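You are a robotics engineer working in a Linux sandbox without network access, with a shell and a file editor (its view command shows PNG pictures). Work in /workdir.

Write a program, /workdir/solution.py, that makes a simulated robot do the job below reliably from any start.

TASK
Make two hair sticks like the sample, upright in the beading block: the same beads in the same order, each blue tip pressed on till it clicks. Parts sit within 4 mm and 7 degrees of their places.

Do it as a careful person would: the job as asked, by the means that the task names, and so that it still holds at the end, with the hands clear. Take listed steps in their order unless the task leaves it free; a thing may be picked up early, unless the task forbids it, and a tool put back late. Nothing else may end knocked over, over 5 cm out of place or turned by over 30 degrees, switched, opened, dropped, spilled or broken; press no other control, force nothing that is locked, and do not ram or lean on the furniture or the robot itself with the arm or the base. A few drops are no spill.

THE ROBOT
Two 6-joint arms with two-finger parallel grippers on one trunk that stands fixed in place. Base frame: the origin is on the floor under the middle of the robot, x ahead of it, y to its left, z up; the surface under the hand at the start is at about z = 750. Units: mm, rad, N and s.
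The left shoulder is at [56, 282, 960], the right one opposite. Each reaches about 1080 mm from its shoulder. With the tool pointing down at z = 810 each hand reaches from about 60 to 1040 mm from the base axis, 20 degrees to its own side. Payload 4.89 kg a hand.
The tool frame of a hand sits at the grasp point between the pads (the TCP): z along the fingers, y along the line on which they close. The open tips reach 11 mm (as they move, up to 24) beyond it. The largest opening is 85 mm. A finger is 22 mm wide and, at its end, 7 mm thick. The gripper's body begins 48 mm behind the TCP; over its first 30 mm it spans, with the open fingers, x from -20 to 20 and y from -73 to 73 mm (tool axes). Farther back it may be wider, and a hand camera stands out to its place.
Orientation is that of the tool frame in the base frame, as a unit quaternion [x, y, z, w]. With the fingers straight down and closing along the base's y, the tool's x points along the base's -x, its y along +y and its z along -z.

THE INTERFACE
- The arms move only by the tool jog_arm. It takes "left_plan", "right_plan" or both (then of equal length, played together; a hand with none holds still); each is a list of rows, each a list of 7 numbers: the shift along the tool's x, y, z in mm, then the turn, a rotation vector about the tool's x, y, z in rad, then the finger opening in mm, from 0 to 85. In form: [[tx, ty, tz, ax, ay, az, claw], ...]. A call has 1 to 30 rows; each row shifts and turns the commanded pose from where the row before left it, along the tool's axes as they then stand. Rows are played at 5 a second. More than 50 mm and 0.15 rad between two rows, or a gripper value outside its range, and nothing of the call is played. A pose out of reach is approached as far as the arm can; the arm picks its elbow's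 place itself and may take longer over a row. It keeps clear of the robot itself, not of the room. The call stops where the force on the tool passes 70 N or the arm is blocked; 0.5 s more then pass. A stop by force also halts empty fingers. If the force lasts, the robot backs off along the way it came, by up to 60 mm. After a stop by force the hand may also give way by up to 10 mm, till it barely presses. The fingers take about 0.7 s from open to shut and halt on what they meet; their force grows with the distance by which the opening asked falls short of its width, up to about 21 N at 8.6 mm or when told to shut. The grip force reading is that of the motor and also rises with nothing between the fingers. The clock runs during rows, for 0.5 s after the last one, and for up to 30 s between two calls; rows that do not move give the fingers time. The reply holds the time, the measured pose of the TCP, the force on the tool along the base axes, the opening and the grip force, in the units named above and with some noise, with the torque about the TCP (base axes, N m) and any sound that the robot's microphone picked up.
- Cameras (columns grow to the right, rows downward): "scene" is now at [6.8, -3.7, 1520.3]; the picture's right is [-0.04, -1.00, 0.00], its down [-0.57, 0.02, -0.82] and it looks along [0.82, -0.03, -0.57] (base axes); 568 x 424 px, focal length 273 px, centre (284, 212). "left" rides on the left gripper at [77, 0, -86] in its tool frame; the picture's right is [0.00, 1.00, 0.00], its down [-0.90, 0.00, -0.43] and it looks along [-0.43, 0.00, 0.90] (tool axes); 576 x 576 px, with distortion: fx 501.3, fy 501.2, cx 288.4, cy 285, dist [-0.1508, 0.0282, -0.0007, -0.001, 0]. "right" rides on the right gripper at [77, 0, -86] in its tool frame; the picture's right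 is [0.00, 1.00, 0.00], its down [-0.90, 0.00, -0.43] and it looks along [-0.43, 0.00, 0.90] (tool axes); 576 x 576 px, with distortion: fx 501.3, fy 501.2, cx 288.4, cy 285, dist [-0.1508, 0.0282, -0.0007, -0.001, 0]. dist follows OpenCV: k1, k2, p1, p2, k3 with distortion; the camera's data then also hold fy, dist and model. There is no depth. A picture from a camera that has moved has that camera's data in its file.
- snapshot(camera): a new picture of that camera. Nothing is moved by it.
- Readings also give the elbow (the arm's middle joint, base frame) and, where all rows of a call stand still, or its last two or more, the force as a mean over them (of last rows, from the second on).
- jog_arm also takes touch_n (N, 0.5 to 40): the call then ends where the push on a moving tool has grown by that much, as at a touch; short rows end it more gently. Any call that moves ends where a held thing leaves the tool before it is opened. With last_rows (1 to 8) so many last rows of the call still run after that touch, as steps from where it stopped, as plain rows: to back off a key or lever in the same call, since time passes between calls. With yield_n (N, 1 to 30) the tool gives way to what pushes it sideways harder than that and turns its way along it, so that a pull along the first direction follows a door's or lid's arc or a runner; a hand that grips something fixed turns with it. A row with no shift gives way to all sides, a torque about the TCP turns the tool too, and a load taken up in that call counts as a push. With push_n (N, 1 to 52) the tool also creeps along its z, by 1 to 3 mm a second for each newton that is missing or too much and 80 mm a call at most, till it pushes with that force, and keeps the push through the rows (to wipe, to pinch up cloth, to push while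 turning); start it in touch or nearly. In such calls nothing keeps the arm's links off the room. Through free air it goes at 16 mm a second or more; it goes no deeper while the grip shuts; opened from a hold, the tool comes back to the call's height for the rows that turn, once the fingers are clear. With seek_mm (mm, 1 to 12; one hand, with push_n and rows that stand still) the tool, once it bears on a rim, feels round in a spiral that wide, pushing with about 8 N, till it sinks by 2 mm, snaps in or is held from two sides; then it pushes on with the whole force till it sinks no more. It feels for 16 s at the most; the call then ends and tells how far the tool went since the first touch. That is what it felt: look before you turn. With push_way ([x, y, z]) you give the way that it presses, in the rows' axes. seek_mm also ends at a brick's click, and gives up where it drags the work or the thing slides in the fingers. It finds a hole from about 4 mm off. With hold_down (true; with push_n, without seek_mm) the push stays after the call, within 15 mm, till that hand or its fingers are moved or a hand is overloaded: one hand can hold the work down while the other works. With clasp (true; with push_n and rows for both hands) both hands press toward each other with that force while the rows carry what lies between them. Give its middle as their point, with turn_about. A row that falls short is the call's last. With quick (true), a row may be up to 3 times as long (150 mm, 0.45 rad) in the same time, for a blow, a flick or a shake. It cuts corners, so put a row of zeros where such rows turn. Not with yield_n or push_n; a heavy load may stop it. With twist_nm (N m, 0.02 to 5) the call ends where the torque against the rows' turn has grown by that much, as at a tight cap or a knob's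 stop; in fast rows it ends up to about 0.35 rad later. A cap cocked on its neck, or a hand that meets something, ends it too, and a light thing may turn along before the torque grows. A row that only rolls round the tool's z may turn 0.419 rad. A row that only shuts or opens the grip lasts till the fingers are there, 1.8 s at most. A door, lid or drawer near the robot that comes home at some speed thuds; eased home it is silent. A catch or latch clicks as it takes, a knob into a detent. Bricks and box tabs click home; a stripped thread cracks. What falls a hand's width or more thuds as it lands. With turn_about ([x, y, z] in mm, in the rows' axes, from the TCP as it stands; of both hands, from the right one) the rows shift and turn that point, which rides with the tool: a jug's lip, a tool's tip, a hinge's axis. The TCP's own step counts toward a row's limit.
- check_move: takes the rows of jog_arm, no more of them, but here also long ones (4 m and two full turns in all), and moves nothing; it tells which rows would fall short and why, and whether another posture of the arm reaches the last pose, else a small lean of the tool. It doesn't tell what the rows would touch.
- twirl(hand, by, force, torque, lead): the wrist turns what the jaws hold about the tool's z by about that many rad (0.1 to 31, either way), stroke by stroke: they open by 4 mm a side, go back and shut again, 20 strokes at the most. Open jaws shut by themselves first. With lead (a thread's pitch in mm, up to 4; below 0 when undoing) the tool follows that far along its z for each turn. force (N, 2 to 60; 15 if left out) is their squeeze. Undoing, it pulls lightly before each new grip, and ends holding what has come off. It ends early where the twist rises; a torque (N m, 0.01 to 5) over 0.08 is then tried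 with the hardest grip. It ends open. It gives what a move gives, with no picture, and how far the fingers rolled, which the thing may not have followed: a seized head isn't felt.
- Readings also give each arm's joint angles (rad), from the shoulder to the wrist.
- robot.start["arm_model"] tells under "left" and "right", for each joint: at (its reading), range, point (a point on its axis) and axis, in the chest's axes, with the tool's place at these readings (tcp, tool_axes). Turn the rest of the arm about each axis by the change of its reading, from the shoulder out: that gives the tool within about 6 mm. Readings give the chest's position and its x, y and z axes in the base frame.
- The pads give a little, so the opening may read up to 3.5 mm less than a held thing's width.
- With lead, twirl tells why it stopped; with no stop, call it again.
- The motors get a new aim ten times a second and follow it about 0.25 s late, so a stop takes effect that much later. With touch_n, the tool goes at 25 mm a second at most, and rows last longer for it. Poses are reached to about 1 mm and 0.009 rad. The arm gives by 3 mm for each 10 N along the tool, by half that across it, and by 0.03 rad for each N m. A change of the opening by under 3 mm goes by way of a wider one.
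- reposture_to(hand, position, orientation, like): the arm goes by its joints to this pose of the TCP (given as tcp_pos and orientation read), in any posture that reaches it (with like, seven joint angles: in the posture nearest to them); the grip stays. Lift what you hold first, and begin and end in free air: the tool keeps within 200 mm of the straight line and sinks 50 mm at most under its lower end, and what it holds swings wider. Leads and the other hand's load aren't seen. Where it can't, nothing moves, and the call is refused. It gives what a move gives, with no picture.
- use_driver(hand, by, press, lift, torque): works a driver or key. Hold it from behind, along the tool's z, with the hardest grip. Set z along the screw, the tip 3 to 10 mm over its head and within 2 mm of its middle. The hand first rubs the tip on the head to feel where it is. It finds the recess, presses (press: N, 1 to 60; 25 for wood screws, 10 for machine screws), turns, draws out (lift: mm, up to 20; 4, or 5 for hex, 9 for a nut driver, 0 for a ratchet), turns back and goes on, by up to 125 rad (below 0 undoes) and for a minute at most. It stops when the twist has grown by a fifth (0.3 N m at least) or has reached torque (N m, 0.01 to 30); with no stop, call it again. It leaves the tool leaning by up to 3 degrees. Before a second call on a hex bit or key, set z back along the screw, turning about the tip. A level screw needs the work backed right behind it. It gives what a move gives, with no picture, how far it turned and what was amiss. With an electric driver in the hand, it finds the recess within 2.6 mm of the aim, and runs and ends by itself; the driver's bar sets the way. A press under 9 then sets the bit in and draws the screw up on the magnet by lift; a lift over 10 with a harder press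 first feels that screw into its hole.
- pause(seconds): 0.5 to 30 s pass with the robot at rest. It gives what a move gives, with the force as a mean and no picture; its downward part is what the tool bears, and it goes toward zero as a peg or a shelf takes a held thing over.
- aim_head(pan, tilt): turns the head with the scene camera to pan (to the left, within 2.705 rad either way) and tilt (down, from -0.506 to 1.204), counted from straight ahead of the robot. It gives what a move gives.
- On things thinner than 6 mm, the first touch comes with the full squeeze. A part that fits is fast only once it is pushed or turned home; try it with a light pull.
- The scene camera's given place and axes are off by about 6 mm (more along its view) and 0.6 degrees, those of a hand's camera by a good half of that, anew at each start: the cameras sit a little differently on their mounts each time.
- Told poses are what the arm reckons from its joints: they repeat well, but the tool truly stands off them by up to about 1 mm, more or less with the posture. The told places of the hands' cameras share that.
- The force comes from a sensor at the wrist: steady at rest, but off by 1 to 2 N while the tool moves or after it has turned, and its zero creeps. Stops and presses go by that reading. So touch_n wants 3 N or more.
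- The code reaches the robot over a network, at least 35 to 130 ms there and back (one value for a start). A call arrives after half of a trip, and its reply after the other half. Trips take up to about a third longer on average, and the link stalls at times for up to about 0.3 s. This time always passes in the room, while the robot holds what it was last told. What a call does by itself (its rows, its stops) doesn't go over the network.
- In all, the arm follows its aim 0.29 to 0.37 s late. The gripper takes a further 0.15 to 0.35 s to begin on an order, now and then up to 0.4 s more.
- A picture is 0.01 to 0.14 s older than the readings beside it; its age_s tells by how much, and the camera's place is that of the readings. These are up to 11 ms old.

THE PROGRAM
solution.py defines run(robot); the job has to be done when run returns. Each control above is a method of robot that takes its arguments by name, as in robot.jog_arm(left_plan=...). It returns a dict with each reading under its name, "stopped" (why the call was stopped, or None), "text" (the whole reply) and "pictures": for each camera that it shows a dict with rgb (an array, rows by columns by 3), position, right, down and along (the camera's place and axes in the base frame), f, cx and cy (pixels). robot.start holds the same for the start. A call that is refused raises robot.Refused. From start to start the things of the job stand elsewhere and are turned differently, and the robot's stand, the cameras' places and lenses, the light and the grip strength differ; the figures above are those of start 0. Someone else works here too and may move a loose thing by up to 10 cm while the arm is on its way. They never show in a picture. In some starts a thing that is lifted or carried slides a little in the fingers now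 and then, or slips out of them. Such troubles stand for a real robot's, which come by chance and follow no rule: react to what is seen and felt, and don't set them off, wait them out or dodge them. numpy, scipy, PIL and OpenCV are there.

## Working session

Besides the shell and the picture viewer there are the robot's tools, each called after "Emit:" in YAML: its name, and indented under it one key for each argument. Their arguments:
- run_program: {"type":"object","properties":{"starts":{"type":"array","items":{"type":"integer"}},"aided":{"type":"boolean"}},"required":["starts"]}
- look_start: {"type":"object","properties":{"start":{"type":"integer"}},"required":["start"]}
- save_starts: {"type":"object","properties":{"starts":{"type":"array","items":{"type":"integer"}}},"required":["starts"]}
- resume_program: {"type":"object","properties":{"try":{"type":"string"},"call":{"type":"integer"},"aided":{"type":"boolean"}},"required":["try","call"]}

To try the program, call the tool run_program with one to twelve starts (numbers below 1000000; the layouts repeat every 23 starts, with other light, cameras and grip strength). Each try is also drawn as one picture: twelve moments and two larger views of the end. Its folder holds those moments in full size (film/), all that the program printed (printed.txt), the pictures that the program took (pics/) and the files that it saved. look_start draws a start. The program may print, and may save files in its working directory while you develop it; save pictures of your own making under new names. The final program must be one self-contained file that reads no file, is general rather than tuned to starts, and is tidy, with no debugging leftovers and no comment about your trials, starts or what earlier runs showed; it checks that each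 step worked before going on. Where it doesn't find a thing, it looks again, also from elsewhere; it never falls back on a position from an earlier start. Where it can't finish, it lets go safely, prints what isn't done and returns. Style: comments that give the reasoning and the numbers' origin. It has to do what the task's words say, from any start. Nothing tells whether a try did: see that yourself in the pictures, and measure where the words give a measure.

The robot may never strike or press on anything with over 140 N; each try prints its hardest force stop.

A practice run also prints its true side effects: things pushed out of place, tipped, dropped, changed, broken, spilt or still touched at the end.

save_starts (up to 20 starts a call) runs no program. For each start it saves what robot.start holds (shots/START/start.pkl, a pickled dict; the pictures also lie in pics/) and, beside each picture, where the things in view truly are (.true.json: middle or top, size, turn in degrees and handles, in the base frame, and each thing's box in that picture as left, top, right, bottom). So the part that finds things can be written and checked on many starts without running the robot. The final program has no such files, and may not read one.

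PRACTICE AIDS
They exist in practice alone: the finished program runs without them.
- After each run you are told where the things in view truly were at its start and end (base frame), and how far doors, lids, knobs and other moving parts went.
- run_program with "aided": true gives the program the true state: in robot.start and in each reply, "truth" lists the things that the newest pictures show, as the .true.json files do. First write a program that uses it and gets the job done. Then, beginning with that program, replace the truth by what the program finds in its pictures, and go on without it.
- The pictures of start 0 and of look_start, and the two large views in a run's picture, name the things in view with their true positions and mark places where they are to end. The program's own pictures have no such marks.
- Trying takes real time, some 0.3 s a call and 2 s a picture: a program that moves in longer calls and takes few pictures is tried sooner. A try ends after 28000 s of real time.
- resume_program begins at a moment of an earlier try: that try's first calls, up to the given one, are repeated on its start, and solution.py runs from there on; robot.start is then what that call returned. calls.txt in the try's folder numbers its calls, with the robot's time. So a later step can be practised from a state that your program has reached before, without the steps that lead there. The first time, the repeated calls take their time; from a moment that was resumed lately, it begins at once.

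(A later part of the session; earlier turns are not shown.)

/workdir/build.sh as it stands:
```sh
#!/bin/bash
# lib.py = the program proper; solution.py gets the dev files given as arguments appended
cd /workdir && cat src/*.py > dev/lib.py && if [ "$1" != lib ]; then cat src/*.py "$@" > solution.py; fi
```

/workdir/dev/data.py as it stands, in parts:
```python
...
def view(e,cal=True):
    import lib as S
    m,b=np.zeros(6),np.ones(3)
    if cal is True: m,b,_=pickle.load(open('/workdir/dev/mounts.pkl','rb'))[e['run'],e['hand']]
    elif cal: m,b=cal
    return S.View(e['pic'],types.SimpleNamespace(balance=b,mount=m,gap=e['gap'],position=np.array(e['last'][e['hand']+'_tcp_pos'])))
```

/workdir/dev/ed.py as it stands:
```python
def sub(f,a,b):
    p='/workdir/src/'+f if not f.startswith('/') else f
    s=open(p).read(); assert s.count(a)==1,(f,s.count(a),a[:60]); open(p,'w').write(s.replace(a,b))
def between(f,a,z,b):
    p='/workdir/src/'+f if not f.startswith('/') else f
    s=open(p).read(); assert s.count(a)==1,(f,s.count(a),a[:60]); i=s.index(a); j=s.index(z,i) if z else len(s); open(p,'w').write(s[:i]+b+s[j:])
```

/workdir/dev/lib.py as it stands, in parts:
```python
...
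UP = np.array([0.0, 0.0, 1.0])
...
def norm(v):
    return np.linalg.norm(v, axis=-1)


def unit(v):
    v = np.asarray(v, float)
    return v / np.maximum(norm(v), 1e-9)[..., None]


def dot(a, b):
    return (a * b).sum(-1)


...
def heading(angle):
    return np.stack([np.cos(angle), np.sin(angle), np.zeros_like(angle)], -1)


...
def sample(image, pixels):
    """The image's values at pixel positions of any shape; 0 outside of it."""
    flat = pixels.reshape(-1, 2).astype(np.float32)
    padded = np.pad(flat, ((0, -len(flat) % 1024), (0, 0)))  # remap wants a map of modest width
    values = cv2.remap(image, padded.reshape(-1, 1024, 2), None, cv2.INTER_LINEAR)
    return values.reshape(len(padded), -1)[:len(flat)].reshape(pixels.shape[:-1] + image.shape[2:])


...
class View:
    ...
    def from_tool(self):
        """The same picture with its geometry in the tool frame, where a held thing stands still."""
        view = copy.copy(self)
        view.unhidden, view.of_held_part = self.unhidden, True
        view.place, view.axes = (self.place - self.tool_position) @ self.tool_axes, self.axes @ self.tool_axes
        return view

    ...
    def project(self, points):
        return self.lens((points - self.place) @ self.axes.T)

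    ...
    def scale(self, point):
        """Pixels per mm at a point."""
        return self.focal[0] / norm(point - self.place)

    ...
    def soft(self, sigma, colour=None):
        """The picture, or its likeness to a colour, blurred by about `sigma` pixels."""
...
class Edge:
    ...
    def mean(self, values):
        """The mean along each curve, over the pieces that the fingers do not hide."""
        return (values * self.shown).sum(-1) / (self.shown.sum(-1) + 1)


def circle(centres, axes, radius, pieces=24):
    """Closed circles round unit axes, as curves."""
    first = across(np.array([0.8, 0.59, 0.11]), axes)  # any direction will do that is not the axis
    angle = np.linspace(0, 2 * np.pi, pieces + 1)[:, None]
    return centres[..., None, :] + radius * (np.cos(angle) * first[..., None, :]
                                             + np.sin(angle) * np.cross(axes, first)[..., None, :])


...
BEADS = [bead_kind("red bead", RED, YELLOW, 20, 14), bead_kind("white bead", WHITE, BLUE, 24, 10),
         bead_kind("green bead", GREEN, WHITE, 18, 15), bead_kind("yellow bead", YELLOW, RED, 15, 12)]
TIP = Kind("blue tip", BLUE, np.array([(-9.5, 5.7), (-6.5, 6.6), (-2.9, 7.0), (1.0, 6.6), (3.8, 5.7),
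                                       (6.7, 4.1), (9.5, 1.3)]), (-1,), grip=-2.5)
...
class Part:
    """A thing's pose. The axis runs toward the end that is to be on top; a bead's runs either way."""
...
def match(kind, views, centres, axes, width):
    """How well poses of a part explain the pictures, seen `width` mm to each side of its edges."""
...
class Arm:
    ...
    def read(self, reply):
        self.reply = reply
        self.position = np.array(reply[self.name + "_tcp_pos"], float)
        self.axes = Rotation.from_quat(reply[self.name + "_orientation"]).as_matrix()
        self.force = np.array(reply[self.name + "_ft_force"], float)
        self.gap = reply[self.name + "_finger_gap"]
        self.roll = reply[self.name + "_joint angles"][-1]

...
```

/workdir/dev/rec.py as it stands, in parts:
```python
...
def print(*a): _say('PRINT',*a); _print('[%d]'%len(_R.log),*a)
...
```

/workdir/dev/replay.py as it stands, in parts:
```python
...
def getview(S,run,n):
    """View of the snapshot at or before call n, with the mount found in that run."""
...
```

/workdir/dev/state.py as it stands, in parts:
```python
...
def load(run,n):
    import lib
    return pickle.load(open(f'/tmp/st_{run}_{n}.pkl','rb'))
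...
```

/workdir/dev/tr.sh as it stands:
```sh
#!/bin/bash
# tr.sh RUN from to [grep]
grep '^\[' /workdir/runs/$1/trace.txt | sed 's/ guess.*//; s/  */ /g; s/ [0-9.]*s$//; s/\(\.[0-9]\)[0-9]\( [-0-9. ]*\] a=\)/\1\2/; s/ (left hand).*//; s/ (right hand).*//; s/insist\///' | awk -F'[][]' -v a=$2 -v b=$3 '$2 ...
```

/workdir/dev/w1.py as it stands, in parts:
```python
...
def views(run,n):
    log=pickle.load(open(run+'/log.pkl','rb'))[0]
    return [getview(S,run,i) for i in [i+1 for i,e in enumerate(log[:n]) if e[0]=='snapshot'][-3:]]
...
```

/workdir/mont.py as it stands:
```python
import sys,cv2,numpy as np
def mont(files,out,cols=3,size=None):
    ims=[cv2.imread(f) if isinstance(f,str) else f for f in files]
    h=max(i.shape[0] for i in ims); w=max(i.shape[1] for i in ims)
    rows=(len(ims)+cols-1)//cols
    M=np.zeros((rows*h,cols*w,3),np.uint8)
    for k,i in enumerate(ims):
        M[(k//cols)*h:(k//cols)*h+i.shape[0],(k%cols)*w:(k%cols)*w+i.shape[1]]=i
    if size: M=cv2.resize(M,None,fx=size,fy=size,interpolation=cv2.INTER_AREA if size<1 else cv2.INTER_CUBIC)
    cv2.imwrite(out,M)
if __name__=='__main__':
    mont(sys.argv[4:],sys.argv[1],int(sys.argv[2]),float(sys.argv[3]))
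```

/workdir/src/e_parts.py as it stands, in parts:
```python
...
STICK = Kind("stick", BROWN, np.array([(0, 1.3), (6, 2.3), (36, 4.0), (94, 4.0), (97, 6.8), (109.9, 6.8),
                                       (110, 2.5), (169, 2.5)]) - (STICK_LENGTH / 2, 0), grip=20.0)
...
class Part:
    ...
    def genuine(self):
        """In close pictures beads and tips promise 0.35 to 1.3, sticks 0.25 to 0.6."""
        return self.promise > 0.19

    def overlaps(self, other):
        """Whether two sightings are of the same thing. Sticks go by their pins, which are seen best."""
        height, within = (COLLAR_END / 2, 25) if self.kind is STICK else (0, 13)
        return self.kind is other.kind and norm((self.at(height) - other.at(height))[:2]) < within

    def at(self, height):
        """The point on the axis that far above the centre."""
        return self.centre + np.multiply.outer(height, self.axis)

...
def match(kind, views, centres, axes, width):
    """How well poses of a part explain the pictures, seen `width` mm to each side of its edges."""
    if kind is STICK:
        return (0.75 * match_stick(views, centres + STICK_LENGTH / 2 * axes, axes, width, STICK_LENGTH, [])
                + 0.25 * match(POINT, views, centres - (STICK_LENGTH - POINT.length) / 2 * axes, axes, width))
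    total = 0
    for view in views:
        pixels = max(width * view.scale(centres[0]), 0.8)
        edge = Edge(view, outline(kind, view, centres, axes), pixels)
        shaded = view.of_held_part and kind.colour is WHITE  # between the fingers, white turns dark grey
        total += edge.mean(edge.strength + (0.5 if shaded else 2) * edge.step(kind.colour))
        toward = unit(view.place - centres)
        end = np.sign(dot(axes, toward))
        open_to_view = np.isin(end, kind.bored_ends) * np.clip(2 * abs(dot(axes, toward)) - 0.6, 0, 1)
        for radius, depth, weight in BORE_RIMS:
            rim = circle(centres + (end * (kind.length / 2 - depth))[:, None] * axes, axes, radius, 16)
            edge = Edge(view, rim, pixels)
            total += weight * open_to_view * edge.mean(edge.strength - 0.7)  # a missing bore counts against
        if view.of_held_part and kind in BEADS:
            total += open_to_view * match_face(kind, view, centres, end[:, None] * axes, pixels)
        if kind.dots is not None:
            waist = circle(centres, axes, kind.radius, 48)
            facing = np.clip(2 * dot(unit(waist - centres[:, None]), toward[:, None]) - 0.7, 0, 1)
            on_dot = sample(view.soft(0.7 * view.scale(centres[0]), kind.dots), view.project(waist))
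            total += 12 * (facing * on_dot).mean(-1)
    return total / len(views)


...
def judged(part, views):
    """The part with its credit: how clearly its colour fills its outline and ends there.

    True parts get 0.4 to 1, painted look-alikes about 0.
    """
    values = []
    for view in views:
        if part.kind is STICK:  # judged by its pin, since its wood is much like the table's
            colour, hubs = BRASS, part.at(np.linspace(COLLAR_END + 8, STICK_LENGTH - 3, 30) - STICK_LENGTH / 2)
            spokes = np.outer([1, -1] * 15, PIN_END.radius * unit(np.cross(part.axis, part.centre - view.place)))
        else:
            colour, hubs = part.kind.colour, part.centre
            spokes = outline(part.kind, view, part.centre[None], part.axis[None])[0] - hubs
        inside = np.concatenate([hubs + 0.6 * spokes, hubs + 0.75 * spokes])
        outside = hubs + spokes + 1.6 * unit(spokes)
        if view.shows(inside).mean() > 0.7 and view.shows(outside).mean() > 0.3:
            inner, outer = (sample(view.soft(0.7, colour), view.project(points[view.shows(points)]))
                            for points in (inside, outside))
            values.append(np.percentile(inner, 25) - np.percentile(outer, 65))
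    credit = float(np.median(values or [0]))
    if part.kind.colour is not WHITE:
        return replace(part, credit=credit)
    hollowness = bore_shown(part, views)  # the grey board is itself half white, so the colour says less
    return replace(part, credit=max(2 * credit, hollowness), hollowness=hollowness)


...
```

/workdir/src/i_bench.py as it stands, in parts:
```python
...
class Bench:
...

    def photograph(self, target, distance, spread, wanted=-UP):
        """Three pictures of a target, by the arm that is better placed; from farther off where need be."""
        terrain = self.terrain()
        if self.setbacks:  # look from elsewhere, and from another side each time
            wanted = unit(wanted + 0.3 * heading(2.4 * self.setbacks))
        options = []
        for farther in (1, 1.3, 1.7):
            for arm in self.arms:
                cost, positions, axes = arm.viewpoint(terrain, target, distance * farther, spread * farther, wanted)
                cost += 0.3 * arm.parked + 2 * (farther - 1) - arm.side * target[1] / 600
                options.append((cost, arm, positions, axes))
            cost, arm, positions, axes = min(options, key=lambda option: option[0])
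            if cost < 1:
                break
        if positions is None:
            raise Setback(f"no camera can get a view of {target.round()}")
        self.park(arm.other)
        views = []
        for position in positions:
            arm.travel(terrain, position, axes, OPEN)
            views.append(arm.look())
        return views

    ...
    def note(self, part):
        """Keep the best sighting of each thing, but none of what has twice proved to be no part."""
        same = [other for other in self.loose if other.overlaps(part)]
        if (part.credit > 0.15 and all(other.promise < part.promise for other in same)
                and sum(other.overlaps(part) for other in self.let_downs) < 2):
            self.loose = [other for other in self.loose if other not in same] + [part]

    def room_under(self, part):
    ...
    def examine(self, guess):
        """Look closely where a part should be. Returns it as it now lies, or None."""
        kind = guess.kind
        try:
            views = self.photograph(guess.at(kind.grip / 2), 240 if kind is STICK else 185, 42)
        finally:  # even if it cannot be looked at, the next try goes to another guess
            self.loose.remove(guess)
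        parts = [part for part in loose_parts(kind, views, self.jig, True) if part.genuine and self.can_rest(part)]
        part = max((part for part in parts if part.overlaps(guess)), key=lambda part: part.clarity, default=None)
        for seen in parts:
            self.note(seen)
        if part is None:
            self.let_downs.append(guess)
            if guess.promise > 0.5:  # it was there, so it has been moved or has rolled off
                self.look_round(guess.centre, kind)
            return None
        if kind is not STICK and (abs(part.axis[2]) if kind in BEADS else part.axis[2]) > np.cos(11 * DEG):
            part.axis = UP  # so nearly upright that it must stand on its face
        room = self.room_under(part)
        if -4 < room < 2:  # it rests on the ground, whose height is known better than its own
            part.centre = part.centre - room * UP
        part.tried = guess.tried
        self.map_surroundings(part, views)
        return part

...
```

```bash
cd /workdir; python3 - <<'E'
import pickle,numpy as np,cv2
from mont import mont
np.set_printoptions(precision=2,suppress=True)
D=pickle.load(open('/tmp/sk.pkl','rb')); ims=[]
for d in D:
    if d['how']=='close' and (d['false'] or d['cl']<1.15): print(d['run'][-12:],d['sn'],d['false'],d['c'],d['a'],round(d['cl'],2),d['v'],d['rest']); ims.append(d['im'])
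mont(ims,'/tmp/m.png',16)
E
```

```text
s/015_start3 [137, 139, 141] False [900.18 -50.8  775.84] [-0.01  1.    0.07] 0.23 [-0.03 -0.02 -0.01] False
s/015_start5 [173, 175, 177] False [ 849.13 -100.11  782.35] [-0.06  0.96  0.27] 0.35 [-0.01  0.01  0.03] False
/017_start93 [134, 136, 138] False [690.6  105.37 774.26] [ 0.06 -1.    0.01] 0.79 [0.12 0.41 0.53] True
/017_start93 [194, 196, 198] False [ 755.94 -134.44  757.59] [-1.    0.01  0.  ] 0.61 [0.05 0.09 0.12] True
/017_start93 [194, 196, 198] True [ 716.64 -250.18  749.16] [ 0.22 -0.97  0.06] 1.25 [0.34 0.36 0.39] False
/017_start93 [234, 236, 238] False [802.38 123.09 785.1 ] [-0.06 -0.98  0.17] 0.45 [0.   0.02 0.04] False
/017_start93 [240, 242, 244] False [ 754.15 -138.31  758.54] [-1.    0.09 -0.04] 0.61 [0.02 0.08 0.16] True
/017_start93 [240, 242, 244] True [ 711.77 -231.92  743.24] [ 0.23 -0.96  0.16] 1.01 [0.37 0.4  0.41] False
/017_start93 [292, 294, 296] False [ 837.98 -135.    750.6 ] [-1.    0.06  0.03] 0.54 [-0.    0.04  0.09] False
/017_start93 [292, 294, 296] True [ 725.92 -294.74  746.51] [-0.21  0.97  0.09] 0.74 [0.19 0.22 0.27] False
/017_start93 [292, 294, 296] False [ 754.54 -131.42  752.76] [-1.    0.    0.02] 0.61 [0.05 0.1  0.15] False
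018_start117 [116, 118, 120] False [794.63 167.25 792.76] [-0.02 -0.98  0.2 ] 0.69 [-0.    0.01  0.03] True
018_start119 [109, 111, 113] False [851.47 219.02 766.44] [-0.04 -1.    0.  ] 0.26 [-0.03 -0.02 -0.  ] False
020_start154 [117, 119, 121] False [797.05   8.66 791.48] [ 0.01 -1.    0.02] 0.43 [0.01 0.04 0.05] False
020_start156 [120, 122, 124] False [662.58  32.   754.08] [-0.  1.  0.] 0.53 [-0.01  0.01  0.04] True
020_start160 [141, 143, 145] False [662.54  69.57 755.28] [ 0. -1. -0.] 0.67 [0.   0.02 0.04] True
020_start160 [141, 143, 145] False [662.68 -34.42 755.89] [ 0.   -1.   -0.01] 0.71 [-0.01  0.08  0.18] True
021_start188 [109, 111, 113] False [840.78 164.13 801.2 ] [ 0.06 -1.   -0.02] 0.55 [-0.    0.01  0.04] True
021_start193 [109, 111, 113] False [689.67 112.92 770.07] [ 0.06 -1.    0.06] 0.71 [0.22 0.43 0.6 ] True
021_start197 [167, 169, 171] False [859.47 -45.53 757.35] [ 0.02 -1.   -0.09] 0.48 [-0.    0.01  0.02] False
021_start197 [190, 192, 194] False [849.27 -66.74 795.83] [-0.07  0.98  0.16] 0.42 [-0.    0.02  0.04] False
021_start197 [211, 213, 215] False [855.59 -26.48 786.12] [-0.02 -1.    0.03] 0.66 [-0.02 -0.01 -0.  ] False
021_start204 [164, 166, 168] False [740.16  20.79 779.97] [ 0.07 -1.   -0.05] 0.77 [0.2  0.37 0.56] True
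021_start204 [164, 166, 168] False [896.94  34.42 765.92] [ 0.29 -0.96 -0.03] 0.52 [-0.03 -0.01  0.01] False
/015_start20 [137, 139, 141] False [905.81 116.42 760.99] [-0.24 -0.94  0.24] 0.25 [-0.05 -0.01  0.01] False
/015_start20 [179, 181, 183] False [876.02   6.19 751.23] [ 0.05  1.   -0.08] 0.26 [-0.09 -0.08 -0.06] False
/015_start20 [179, 181, 183] False [849.27 -37.89 760.27] [-0.02  1.   -0.01] 0.35 [-0.06 -0.02  0.  ] False
s/015_start6 [167, 169, 171] False [855.28   4.58 758.5 ] [-0.1  -0.99  0.04] 0.24 [-0.01 -0.    0.  ] False
s/015_start8 [95, 97, 99] False [792.68  10.58 796.71] [ 0.06 -1.   -0.03] 0.45 [-0.04  0.01  0.03] True
/017_start92 [135, 137, 139] False [694.59  64.   775.5 ] [-0.   -1.   -0.02] 0.85 [0.54 0.67 0.77] True
/017_start94 [108, 110, 112] False [799.14 232.61 796.81] [ 0.01 -1.   -0.04] 0.25 [0.01 0.02 0.03] True
/017_start94 [132, 134, 136] False [795.34  29.24 775.14] [-0.15  0.99  0.  ] 0.37 [-0.01  0.1   0.15] True
/017_start94 [132, 134, 136] False [694.63 151.03 775.07] [ 0.   -1.   -0.01] 1.12 [0.55 0.64 0.73] True
/017_start94 [132, 134, 136] False [785.24  54.31 746.92] [-0.16  0.99 -0.  ] 0.69 [-0.13 -0.08  0.01] False
/017_start94 [157, 159, 161] False [788.6   30.57 755.2 ] [-0.11  0.99  0.07] 0.59 [-0.16 -0.14 -0.08] False
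/017_start94 [215, 217, 219] False [852.8   54.33 800.  ] [-0.    1.    0.09] 0.29 [-0.03 -0.01  0.02] True
/017_start94 [215, 217, 219] False [811.99   3.06 760.18] [-0.66  0.75 -0.07] 0.58 [-0.06  0.    0.07] True
/017_start96 [109, 111, 113] False [845.58 119.7  800.37] [-0.02  1.    0.09] 0.45 [0.   0.02 0.04] True
/017_start99 [134, 136, 138] False [851.15 105.58 763.18] [ 0.15 -0.99 -0.01] 1.02 [0.41 0.49 0.61] True
/017_start99 [140, 142, 144] False [846.6  129.41 754.71] [ 0.17 -0.98  0.09] 0.69 [0.13 0.25 0.36] False
/017_start99 [188, 190, 192] False [853.41 103.95 771.96] [ 0.12 -0.98 -0.16] 1.14 [0.37 0.51 0.61] True
018_start116 [130, 132, 134] False [867.4  112.2  784.83] [-0.01 -1.   -0.  ] 0.22 [-0.02 -0.01 -0.  ] True
018_start122 [109, 111, 113] False [902.84 136.31 752.35] [-0.07  0.99  0.07] 0.44 [-0.04 -0.02  0.  ] False
018_start124 [142, 144, 146] False [662.81  58.85 754.56] [-0.01  1.    0.01] 0.71 [-0.05 -0.04 -0.01] True
018_start126 [128, 130, 132] False [861.23  49.1  763.73] [-0.04  0.97  0.23] 0.34 [-0.04 -0.02 -0.  ] False
018_start126 [128, 130, 132] False [881.78  12.23 776.87] [0.05 0.99 0.15] 0.48 [-0.01 -0.    0.01] False
020_start155 [135, 137, 139] False [849.6  -61.83 791.1 ] [-0.04  0.99  0.11] 0.33 [0.01 0.01 0.03] False
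020_start168 [108, 110, 112] False [899.94 230.68 792.13] [-0.01 -1.    0.04] 0.28 [0.01 0.02 0.05] True
020_start168 [108, 110, 112] False [895.24 188.84 791.39] [-0.04 -0.97  0.23] 0.42 [0.   0.01 0.05] True
020_start168 [108, 110, 112] False [893.9  224.5  792.04] [-0.02 -0.98  0.22] 0.46 [-0.01 -0.    0.04] True
```

View /tmp/m.png

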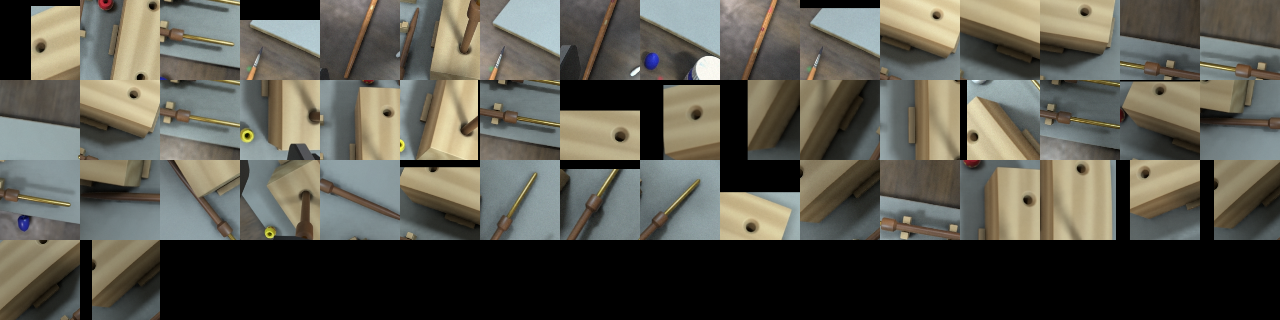

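```bash
cd /workdir/dev; cat > /tmp/e.py <<'E'
from ed import *
f='../src/e_parts.py'
sub(f,'''            values.append(np.percentile(inner, 25) - np.percentile(outer, 65))
''','''            glints = 50 if part.kind is STICK else 25  # per cent of it that may show another colour
            values.append(np.percentile(inner, glints) - np.percentile(outer, 65))
''')
sub(f,'beads and tips promise 0.35 to 1.3, sticks 0.25 to 0.6.','beads and tips promise 0.35 to 1.8, sticks 0.3 to 0.7.')
f='../src/i_bench.py'
sub(f,'''spread, wanted=-UP):
        """Three''','''spread, wanted=-UP, failures=0):
        """Three''')
sub(f,'''        if self.setbacks:  # look from elsewhere, and from another side each time
            wanted = unit(wanted + 0.3 * heading(2.4 * self.setbacks))
''','''        failures += self.setbacks
        if failures:  # look from elsewhere, and from another side each time
            wanted = unit(wanted + 0.3 * heading(2.4 * failures))
''')
sub(f,'''but none of what has twice proved to be no part."""''','''but none of what has three times proved to be no part."""''')
sub(f,'''        if (part.credit > 0.15 and all(other.promise < part.promise for other in same)
                and sum(other.overlaps(part) for other in self.let_downs) < 2):
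            self.loose = [other for other in self.loose if other not in same] + [part]
''','''        if part.credit > 0.15 and all(other.promise < part.promise for other in same) and self.doubts(part) < 3:
            self.loose = [other for other in self.loose if other not in same] + [part]

    def doubts(self, part):
        return sum(other.overlaps(part) for other in self.let_downs)
''')
sub(f,'''            views = self.photograph(guess.at(kind.grip / 2), 240 if kind is STICK else 185, 42)
''','''            views = self.photograph(guess.at(kind.grip / 2), 240 if kind is STICK else 185, 42,
                                    failures=self.doubts(guess))
''')
E
PYTHONPATH=. python3 /tmp/e.py; cd ..; ./build.sh lib; awk 'length>120' src/*.py; grep -h "examine None\|examine SETBACK" runs/018_*/trace.txt runs/02[01]_*/trace.txt -H | sed 's/  */ /g; s/runs.//; s/.trace.txt//' | grep -v start204 | cut -c1-170; grep -H "examine blue" runs/0{15,17,18,19,20,21}_*/trace.txt | sed 's/  */ /g; s/ guess.*//' | awk -F'cl=' '$2+0<1.42'; W=200 dev/tr.sh 021_start185 546 575
```

```text
018_start115:[473] examine None guess white bead c=[ 937.88 -184.6 761.23] a=[ 0.25 -0.87 0.43] cl=2.88 cr=1.05 2.8s
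018_start115:[485] examine None guess white bead c=[ 940.84 -182.97 761.28] a=[ 0.38 -0.83 0.41] cl=2.93 cr=1.06 2.5s
018_start115:[491] examine None guess white bead c=[981.99 -69.71 761.67] a=[-0.04 0.96 0.29] cl=1.99 cr=0.94 2.6s
018_start115:[503] examine None guess white bead c=[976.68 -61.59 762. ] a=[-0.5 -0.87 0.01] cl=1.97 cr=0.29 3.5s
018_start115:[503] examine SETBACK no camera can get a view of [1116. 96. 761.]
018_start121:[465] examine None guess white bead c=[ 987.36 -283.37 761.2 ] a=[ 0.22 -0.87 0.44] cl=2.64 cr=0.98 2.9s
018_start121:[477] examine None guess white bead c=[ 990.34 -282.29 761.21] a=[ 0.36 -0.82 0.44] cl=2.86 cr=1.05 2.6s
018_start121:[522] examine None guess green bead c=[ 791.8 -161.37 765.5 ] a=[0. 0. 1.] cl=1.88 cr=0.77 2.6s
018_start123:[371] examine None guess red bead c=[ 907.97 -165.09 765. ] a=[0. 0. 1.] cl=2.22 cr=0.89 2.3s
018_start123:[385] examine None guess red bead c=[959.98 194.68 760.1 ] a=[0.45 0.4 0.8 ] cl=1.16 cr=0.20 2.4s
018_start125:[538] examine None guess green bead c=[867.44 229.33 766.5 ] a=[ 0.05 -0.16 0.99] cl=2.89 cr=0.70 1.8s
020_start150:[540] examine None guess blue tip c=[689.66 318.34 763.64] a=[-1. 0. 0.02] cl=9.00 cr=1.00 3.2s
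020_start158:[155] examine None guess blue tip c=[958.57 78.14 767.5 ] a=[0. 0. 1.] cl=1.77 cr=0.76 2.2s
020_start158:[161] examine None guess white bead c=[874. 112.34 763. ] a=[0. 0. 1.] cl=2.55 cr=0.54 2.1s
020_start158:[492] examine None guess red bead c=[ 763.59 -280.63 757. ] a=[0. 0. 1.] cl=2.26 cr=0.82 3.5s
020_start159:[394] examine None guess white bead c=[ 937.85 -134.15 761.21] a=[ 0.26 -0.86 0.44] cl=2.55 cr=0.92 2.9s
020_start159:[401] examine None guess white bead c=[777.91 204.45 763.67] a=[ 0.03 -0.07 1. ] cl=2.62 cr=0.41 3.7s
020_start159:[407] examine None guess white bead c=[730.48 362.03 761.29] a=[ 0.9 -0.16 0.41] cl=1.47 cr=0.21 2.5s
020_start159:[413] examine None guess white bead c=[964.93 212.15 760.47] a=[-0.21 0.51 0.83] cl=0.96 cr=0.32 3.2s
021_start185:[135] examine None guess yellow bead c=[881.57 124.81 764. ] a=[0. 0. 1.] cl=2.92 cr=0.90 4.0s
021_start185:[500] examine None guess white bead c=[ 937.53 -134.2 761.66] a=[-0.5 0.81 0.29] cl=2.34 cr=0.83 2.0s
021_start188:[443] examine None guess green bead c=[740.03 291.65 765.5 ] a=[0. 0. 1.] cl=1.97 cr=0.87 3.0s
021_start192:[430] examine None guess green bead c=[ 726.69 -159.62 763.31] a=[-0.85 -0.53 -0.01] cl=1.88 cr=0.72 3.8s
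021_start193:[499] examine None guess yellow bead c=[860.64 -3.13 764. ] a=[0. 0. 1.] cl=1.72 cr=0.86 1.8s
021_start202:[424] examine None guess green bead c=[ 782.14 -149.36 757.5 ] a=[0. 0. 1.] cl=1.45 cr=0.74 2.3s
runs/015_start5/trace.txt:[585] examine blue tip c=[932.52 -2.53 764.99] a=[ 0.16 -0.2 0.97] cl=1.27 cr=0.31 ERR=[ 0.5 -0.5 -2. ] tilt 15/0
runs/015_start5/trace.txt:[603] examine blue tip c=[932.59 -2.63 767.5 ] a=[0. 0. 1.] cl=1.31 cr=0.47 ERR=[ 0.6 -0.6 0.5] tilt 0/0
runs/017_start102/trace.txt:[97] examine blue tip c=[935.34 114.04 767.5 ] a=[0. 0. 1.] cl=1.28 cr=0.74 ERR=[0.3 0. 0.5] tilt 0/0
runs/018_start115/trace.txt:[621] examine blue tip c=[789.94 144.47 767.5 ] a=[0. 0. 1.] cl=1.08 cr=0.77
runs/018_start125/trace.txt:[92] examine blue tip c=[935.58 113.16 767.5 ] a=[0. 0. 1.] cl=1.38 cr=0.59
[546] examine green bead c=[702.3 295.56 762.58] a=[0. 0. 1.] cl=1.83 cr=0.86
[546] plan_grasp left p=[703.21 296.02 785.5 ] z=[-0.33 -0.18 -0.93] y=[-0.48 0.88 0. ] open=30.0 final=True held=[-7.7 -0. 21.61] [ 0.37 0. -0.93]
[549] refind green bead c=[702.7 295.62 762.58] a=[0. 0. 1.] cl=2.05 cr=0.89
[552] pick gap=17.5 held=[-7.46 -0. 21.81]
[554] fit_held green bead c=[-7.7 0.14 22.11] a=[ 0.39 -0. -0.92] cl=3.46 cr=0.00
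[558] fit_pin (pin c=[826.3 135.3 928.18] a=[ 0.01 -0.03 1. ] cl=2.52 cr=0.00; white bead c=[825.95 135.63 892.18] a=[ 0.01 -0.03 1. ] cl=2.64 cr=0.00)
[558] sight_mouth [826.33 135.19 932.18]
[558] fit_held green bead c=[-8.2 0. 22.91] a=[ 0.38 0. -0.92] cl=3.35 cr=0.00
[561] fit_held green bead c=[-1.5 0.08 30.96] a=[-0.51 -0.22 -0.83] cl=4.23 cr=0.00
[564] fit_held green bead c=[-3.2 0.27 30.46] a=[-0.73 -0. -0.68] cl=3.00 cr=0.00
[564] line_up SETBACK the green bead has slid too far in the fingers
[564] PRINT Trying again: the green bead has slid too far in the fingers.
[569] fit_pin (pin c=[827.9 135.95 930.3 ] a=[ 0.02 -0.02 1. ] cl=2.40 cr=0.00; white bead c=[827.44 136.28 894.41] a=[ 0.02 -0.02 1. ] cl=2.78 cr=0.00)
[569] sight_mouth [828.05 135.85 934.3 ]
[569] fit_held green bead c=[-12.7 0.07 29.23] a=[ 0.06 -0.09 -0.99] cl=2.85 cr=0.00
[572] fit_held green bead c=[-13.2 -0.11 28.73] a=[ 0.33 -0.07 -0.94] cl=2.95 cr=0.00
[575] fit_held green bead c=[-12.4 0.09 27.78] a=[ 0.39 -0.07 -0.92] cl=3.23 cr=0.00
[575] line_up ([828.05 135.85 934.3 ]; 38.00)
```

```bash
cd /workdir; cat dev/crops.py | head -30; python3 dev/crops.py 021_start185:558 021_start185:561 021_start185:564 021_start185:569 021_start185:572 021_start185:575
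```

```text
import sys; sys.path.insert(0,'/workdir/dev'); sys.path.insert(0,'/workdir')
from replay import *
import lib as S
from mont import mont
ims=[]
for a in sys.argv[1:]:
    run,n=a.split(':'); v=getview(S,glob.glob('/workdir/runs/'+run)[0],int(n)); im=(255*(v.rgb.clip(0,255)/255)**.7).astype(np.uint8)[290:460,188:388,::-1]; im=cv2.resize(im,None,fx=2,fy=2); cv2.putText(im,a,(3,14),0,.5,(0,255,255)); ims.append(im)
mont(ims,'/tmp/m.png',4)
```

View /tmp/m.png

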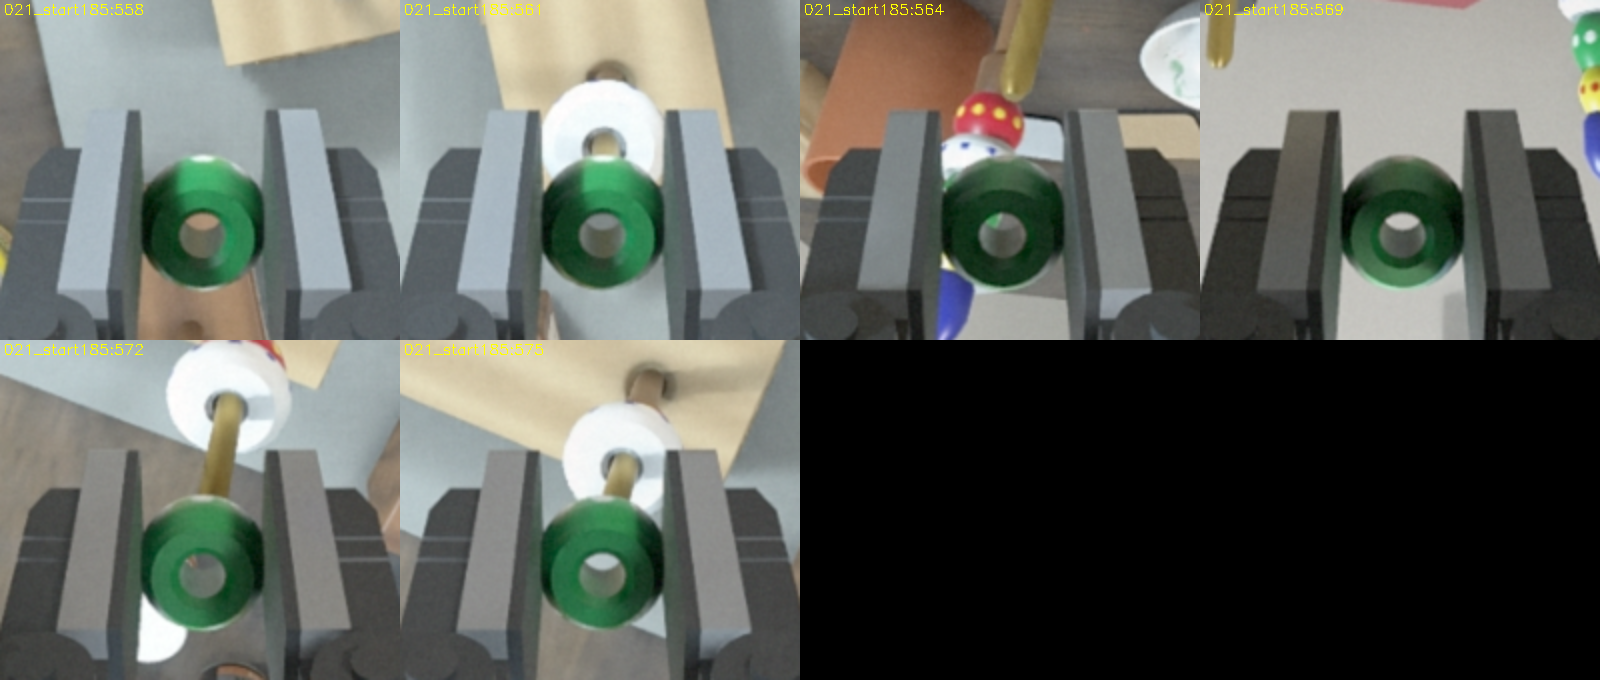

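```bash
cd /workdir; cat > /tmp/j1.py <<'E'
import sys; sys.path.insert(0,'/workdir/dev')
from w1 import *
from lib import *
K={k.name:k for k in BEADS+[TIP,STICK]}
def dots(kind,view,c,a):
    waist=circle(c,a,kind.radius,48); facing=np.clip(2*dot(unit(waist-c),unit(view.place-c))-.7,0,1)
    return 12*(facing*sample(view.soft(.7*view.scale(c),kind.dots),view.project(waist))).mean()
J=[]; DD={}
for run in sorted(glob.glob('/workdir/runs/018_*')+glob.glob('/workdir/runs/02[01]_*')):
    last=None; tr=open(run+'/trace.txt').read()
    for l in tr.splitlines():
        if '] pick ' in l: last=None
        m=re.match(r'\[(\d+)\] fit_held (\w+ \w+|stick) c=\[([^\]]*)\] a=\[([^\]]*)\] cl=(\S+)',l)
        if m:
            p=Part(K[m[2]],np.array(m[3].split(),float),unit(np.array(m[4].split(),float)),float(m[5]))
            if last is not None:
                big=norm(p.centre-last.centre)>3 or norm(p.axis-last.axis)>.12
                J.append((run,int(m[1]),m[2],last.centre,last.axis,p.centre,p.axis,big))
                if big:
                    v=getview(S,run,int(m[1])).from_tool()
                    print(run[-12:],m[1],m[2],last.centre,p.centre,round(np.degrees(norm(p.axis-last.axis))),p.clarity,p.kind in BEADS and round(dots(p.kind,v,p.centre,p.axis),2))
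            last=p
    for n,k,c,a in re.findall(r'\[(\d+)\] fit_pin .*; (\w+ bead) c=\[([^\]]*)\] a=\[([^\]]*)\].*\n.*has_arrived True',tr)[:4]:
        DD.setdefault(k,[]).extend(dots(K[k],v,np.array(c.split(),float),unit(np.array(a.split(),float))) for v in views(run,int(n)))
for k,v in DD.items(): print(k,np.percentile(v,[0,10,50,90,100]))
pickle.dump(J,open('/tmp/jumps.pkl','wb')); print(len(J))
E
python3 /tmp/j1.py
```

```text
018_start115 445 red bead [-12.71   0.38  22.41] [-9.71  0.13 18.74] 4 3.51 0.0
018_start121 259 white bead [-5.88 -0.21 24.25] [-4.35 -0.31 21.57] 2 2.78 0.0
018_start121 597 yellow bead [-7.2  -0.2  21.03] [-13.13   0.04  16.7 ] 4 3.47 0.0
018_start126 522 blue tip [-5.63  0.24 17.  ] [-2.3   0.07 11.97] 34 0.99 False
020_start160 440 green bead [-8.17 -0.11 19.69] [-11.26  -0.05  19.07] 1 3.41 0.0
020_start168 298 yellow bead [-7.76 -0.23 20.4 ] [-8.87 -0.12 15.47] 1 3.05 0.0
021_start185 561 green bead [-8.28  0.   22.91] [-1.51  0.08 30.96] 53 4.23 3.11
021_start185 564 green bead [-1.51  0.08 30.96] [-3.22  0.27 30.46] 20 3.0 2.28
021_start185 569 green bead [-3.22  0.27 30.46] [-12.77   0.07  29.23] 49 2.85 0.07
021_start185 572 green bead [-12.77   0.07  29.23] [-13.21  -0.11  28.73] 16 2.95 0.0
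021_start195 210 white bead [-4.42  0.32 21.83] [-6.14  0.32 24.52] 2 3.09 0.0
021_start198 486 green bead [-6.34  0.23 19.79] [-13.93   0.07  17.52] 2 3.9 0.0
021_start203 197 red bead [-6.61  0.06 20.32] [-14.03  -0.32  18.57] 3 4.12 0.0
red bead [0.43 0.52 0.66 0.86 0.97]
white bead [0.07 0.12 0.18 0.28 0.39]
green bead [0.46 0.58 0.87 1.15 1.37]
yellow bead [0.14 0.2  0.38 0.55 0.73]
939
```

```bash
cd /workdir/dev; cat > /tmp/e.py <<'E'
from ed import *
f='../src/e_parts.py'
sub(f,'''            total += 12 * (facing * on_dot).mean(-1)
''','''            on_dot = cv2.morphologyEx(on_dot, cv2.MORPH_TOPHAT, np.ones((1, 6)))  # a broad patch is another thing
            total += 12 * (facing * on_dot).mean(-1)
''')
E
PYTHONPATH=. python3 /tmp/e.py; cd ..; ./build.sh lib; sed -i 's/return 12\*(facing\*sample(view.soft(.7\*view.scale(c),kind.dots),view.project(waist))).mean()/return 12*(facing*cv2.morphologyEx(sample(view.soft(.7*view.scale(c),kind.dots),view.project(waist))[None],cv2.MORPH_TOPHAT,np.ones((1,6)))).mean()/' /tmp/j1.py; python3 /tmp/j1.py | grep -v ^01 | grep -v ^020; W=200 dev/tr.sh 018_start126 505 560; python3 dev/crops.py 018_start126:515 018_start126:519 018_start126:522 018_start126:525 018_start126:528 018_start126:531
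```

```text
021_start185 561 green bead [-8.28  0.   22.91] [-1.51  0.08 30.96] 53 4.23 0.13
021_start185 564 green bead [-1.51  0.08 30.96] [-3.22  0.27 30.46] 20 3.0 0.18
021_start185 569 green bead [-3.22  0.27 30.46] [-12.77   0.07  29.23] 49 2.85 0.03
021_start185 572 green bead [-12.77   0.07  29.23] [-13.21  -0.11  28.73] 16 2.95 0.0
021_start195 210 white bead [-4.42  0.32 21.83] [-6.14  0.32 24.52] 2 3.09 0.0
021_start198 486 green bead [-6.34  0.23 19.79] [-13.93   0.07  17.52] 2 3.9 0.0
021_start203 197 red bead [-6.61  0.06 20.32] [-14.03  -0.32  18.57] 3 4.12 0.0
red bead [0.41 0.49 0.63 0.79 0.9 ]
white bead [0.07 0.12 0.18 0.28 0.36]
green bead [0.27 0.37 0.56 0.79 0.97]
yellow bead [0.1  0.15 0.32 0.45 0.66]
939
[517] press_home False
[518] PRINT Trying again: the blue tip did not go in place.
[522] fit_pin (pin c=[873.7 88.67 930.66] a=[-0.02 -0. 1. ] cl=1.51 cr=0.00; yellow bead c=[872.49 88.81 920.32] a=[-0.02 -0. 1. ] cl=2.98 cr=0.00)
[522] sight_mouth [873.7 88.67 934.66]
[522] fit_held blue tip c=[-2.3 0.0 11.97] a=[-0.14 -0.04 -0.99] cl=0.99 cr=0.00
[522] line_up SETBACK the blue tip has turned too far in the fingers
[522] PRINT Trying again: the blue tip has turned too far in the fingers.
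[523] fit_held blue tip c=[-1.4 -0.03 11.03] a=[-0.14 -0.03 -0.99] cl=2.13 cr=0.00
[528] set_down None
[535] examine blue tip c=[739.2 -56.59 765.13] a=[ 0.96 -0.29 0.05] cl=1.99 cr=0.82
[535] plan_grasp right p=[740.06 -56.84 785.6 ] z=[-0.42 0.13 -0.9 ] y=[-0.29 -0.96 0. ] open=25.91794871794872 final=True held=[ 8.19 -0. 18.78] [ 0.88 -0. -0.48]
[538] refind blue tip c=[739.1 -57.26 765.13] a=[ 0.96 -0.29 0.05] cl=2.42 cr=0.95
[541] pick gap=13.9 held=[ 7.89 0. 19.04]
[543] fit_held blue tip c=[ 7.8 0.26 18.05] a=[ 0.88 0.02 -0.48] cl=1.85 cr=0.00
[547] fit_pin (pin c=[872.0 88.83 931.05] a=[-0.03 0. 1. ] cl=1.93 cr=0.00; yellow bead c=[872.26 88.88 921.24] a=[-0.03 0. 1. ] cl=3.22 cr=0.00)
[547] sight_mouth [871.93 88.83 935.05]
[547] fit_held blue tip c=[ 7.9 0.28 19.35] a=[ 0.87 0.01 -0.49] cl=2.06 cr=0.00
[550] fit_held blue tip c=[ 8.1 0.2 19.01] a=[ 0.9 0.09 -0.43] cl=1.95 cr=0.00
[553] fit_held blue tip c=[ 8.1 0.52 18.68] a=[ 0.92 0.06 -0.39] cl=2.12 cr=0.00
[553] line_up ([871.93 88.83 935.05]; 11.00)
[554] lower -1.29 F=[-0.4 0.3 0. ] stopped=None
```

View /tmp/m.png

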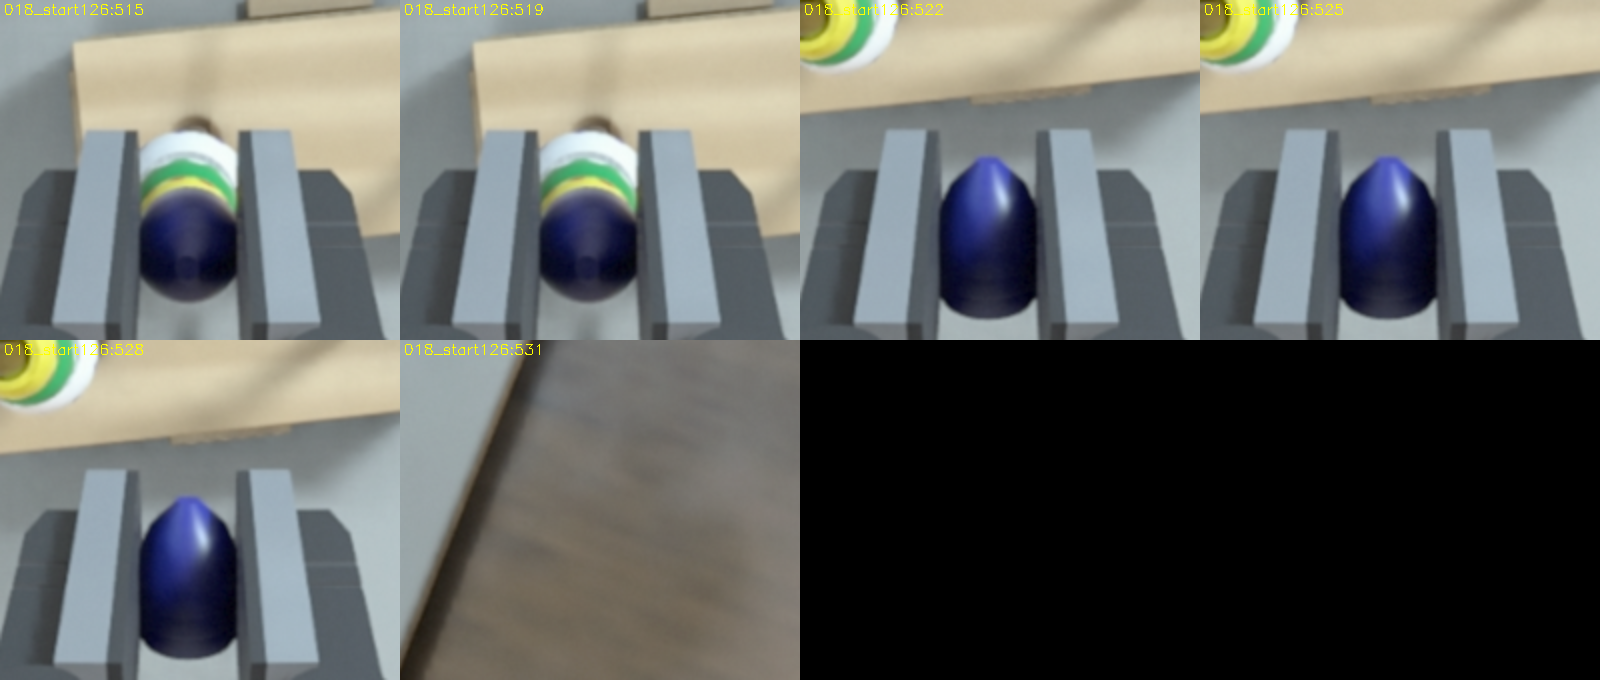

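```bash
cd /workdir; ./build.sh dev/rec.py; wc -l solution.py; awk 'length>120' src/*.py; ls runs | tail -15
```

```text
2137 solution.py
020_start159
020_start160
020_start168
021_start185
021_start187
021_start188
021_start192
021_start193
021_start195
021_start197
021_start198
021_start202
021_start203
021_start204
021_start206
```

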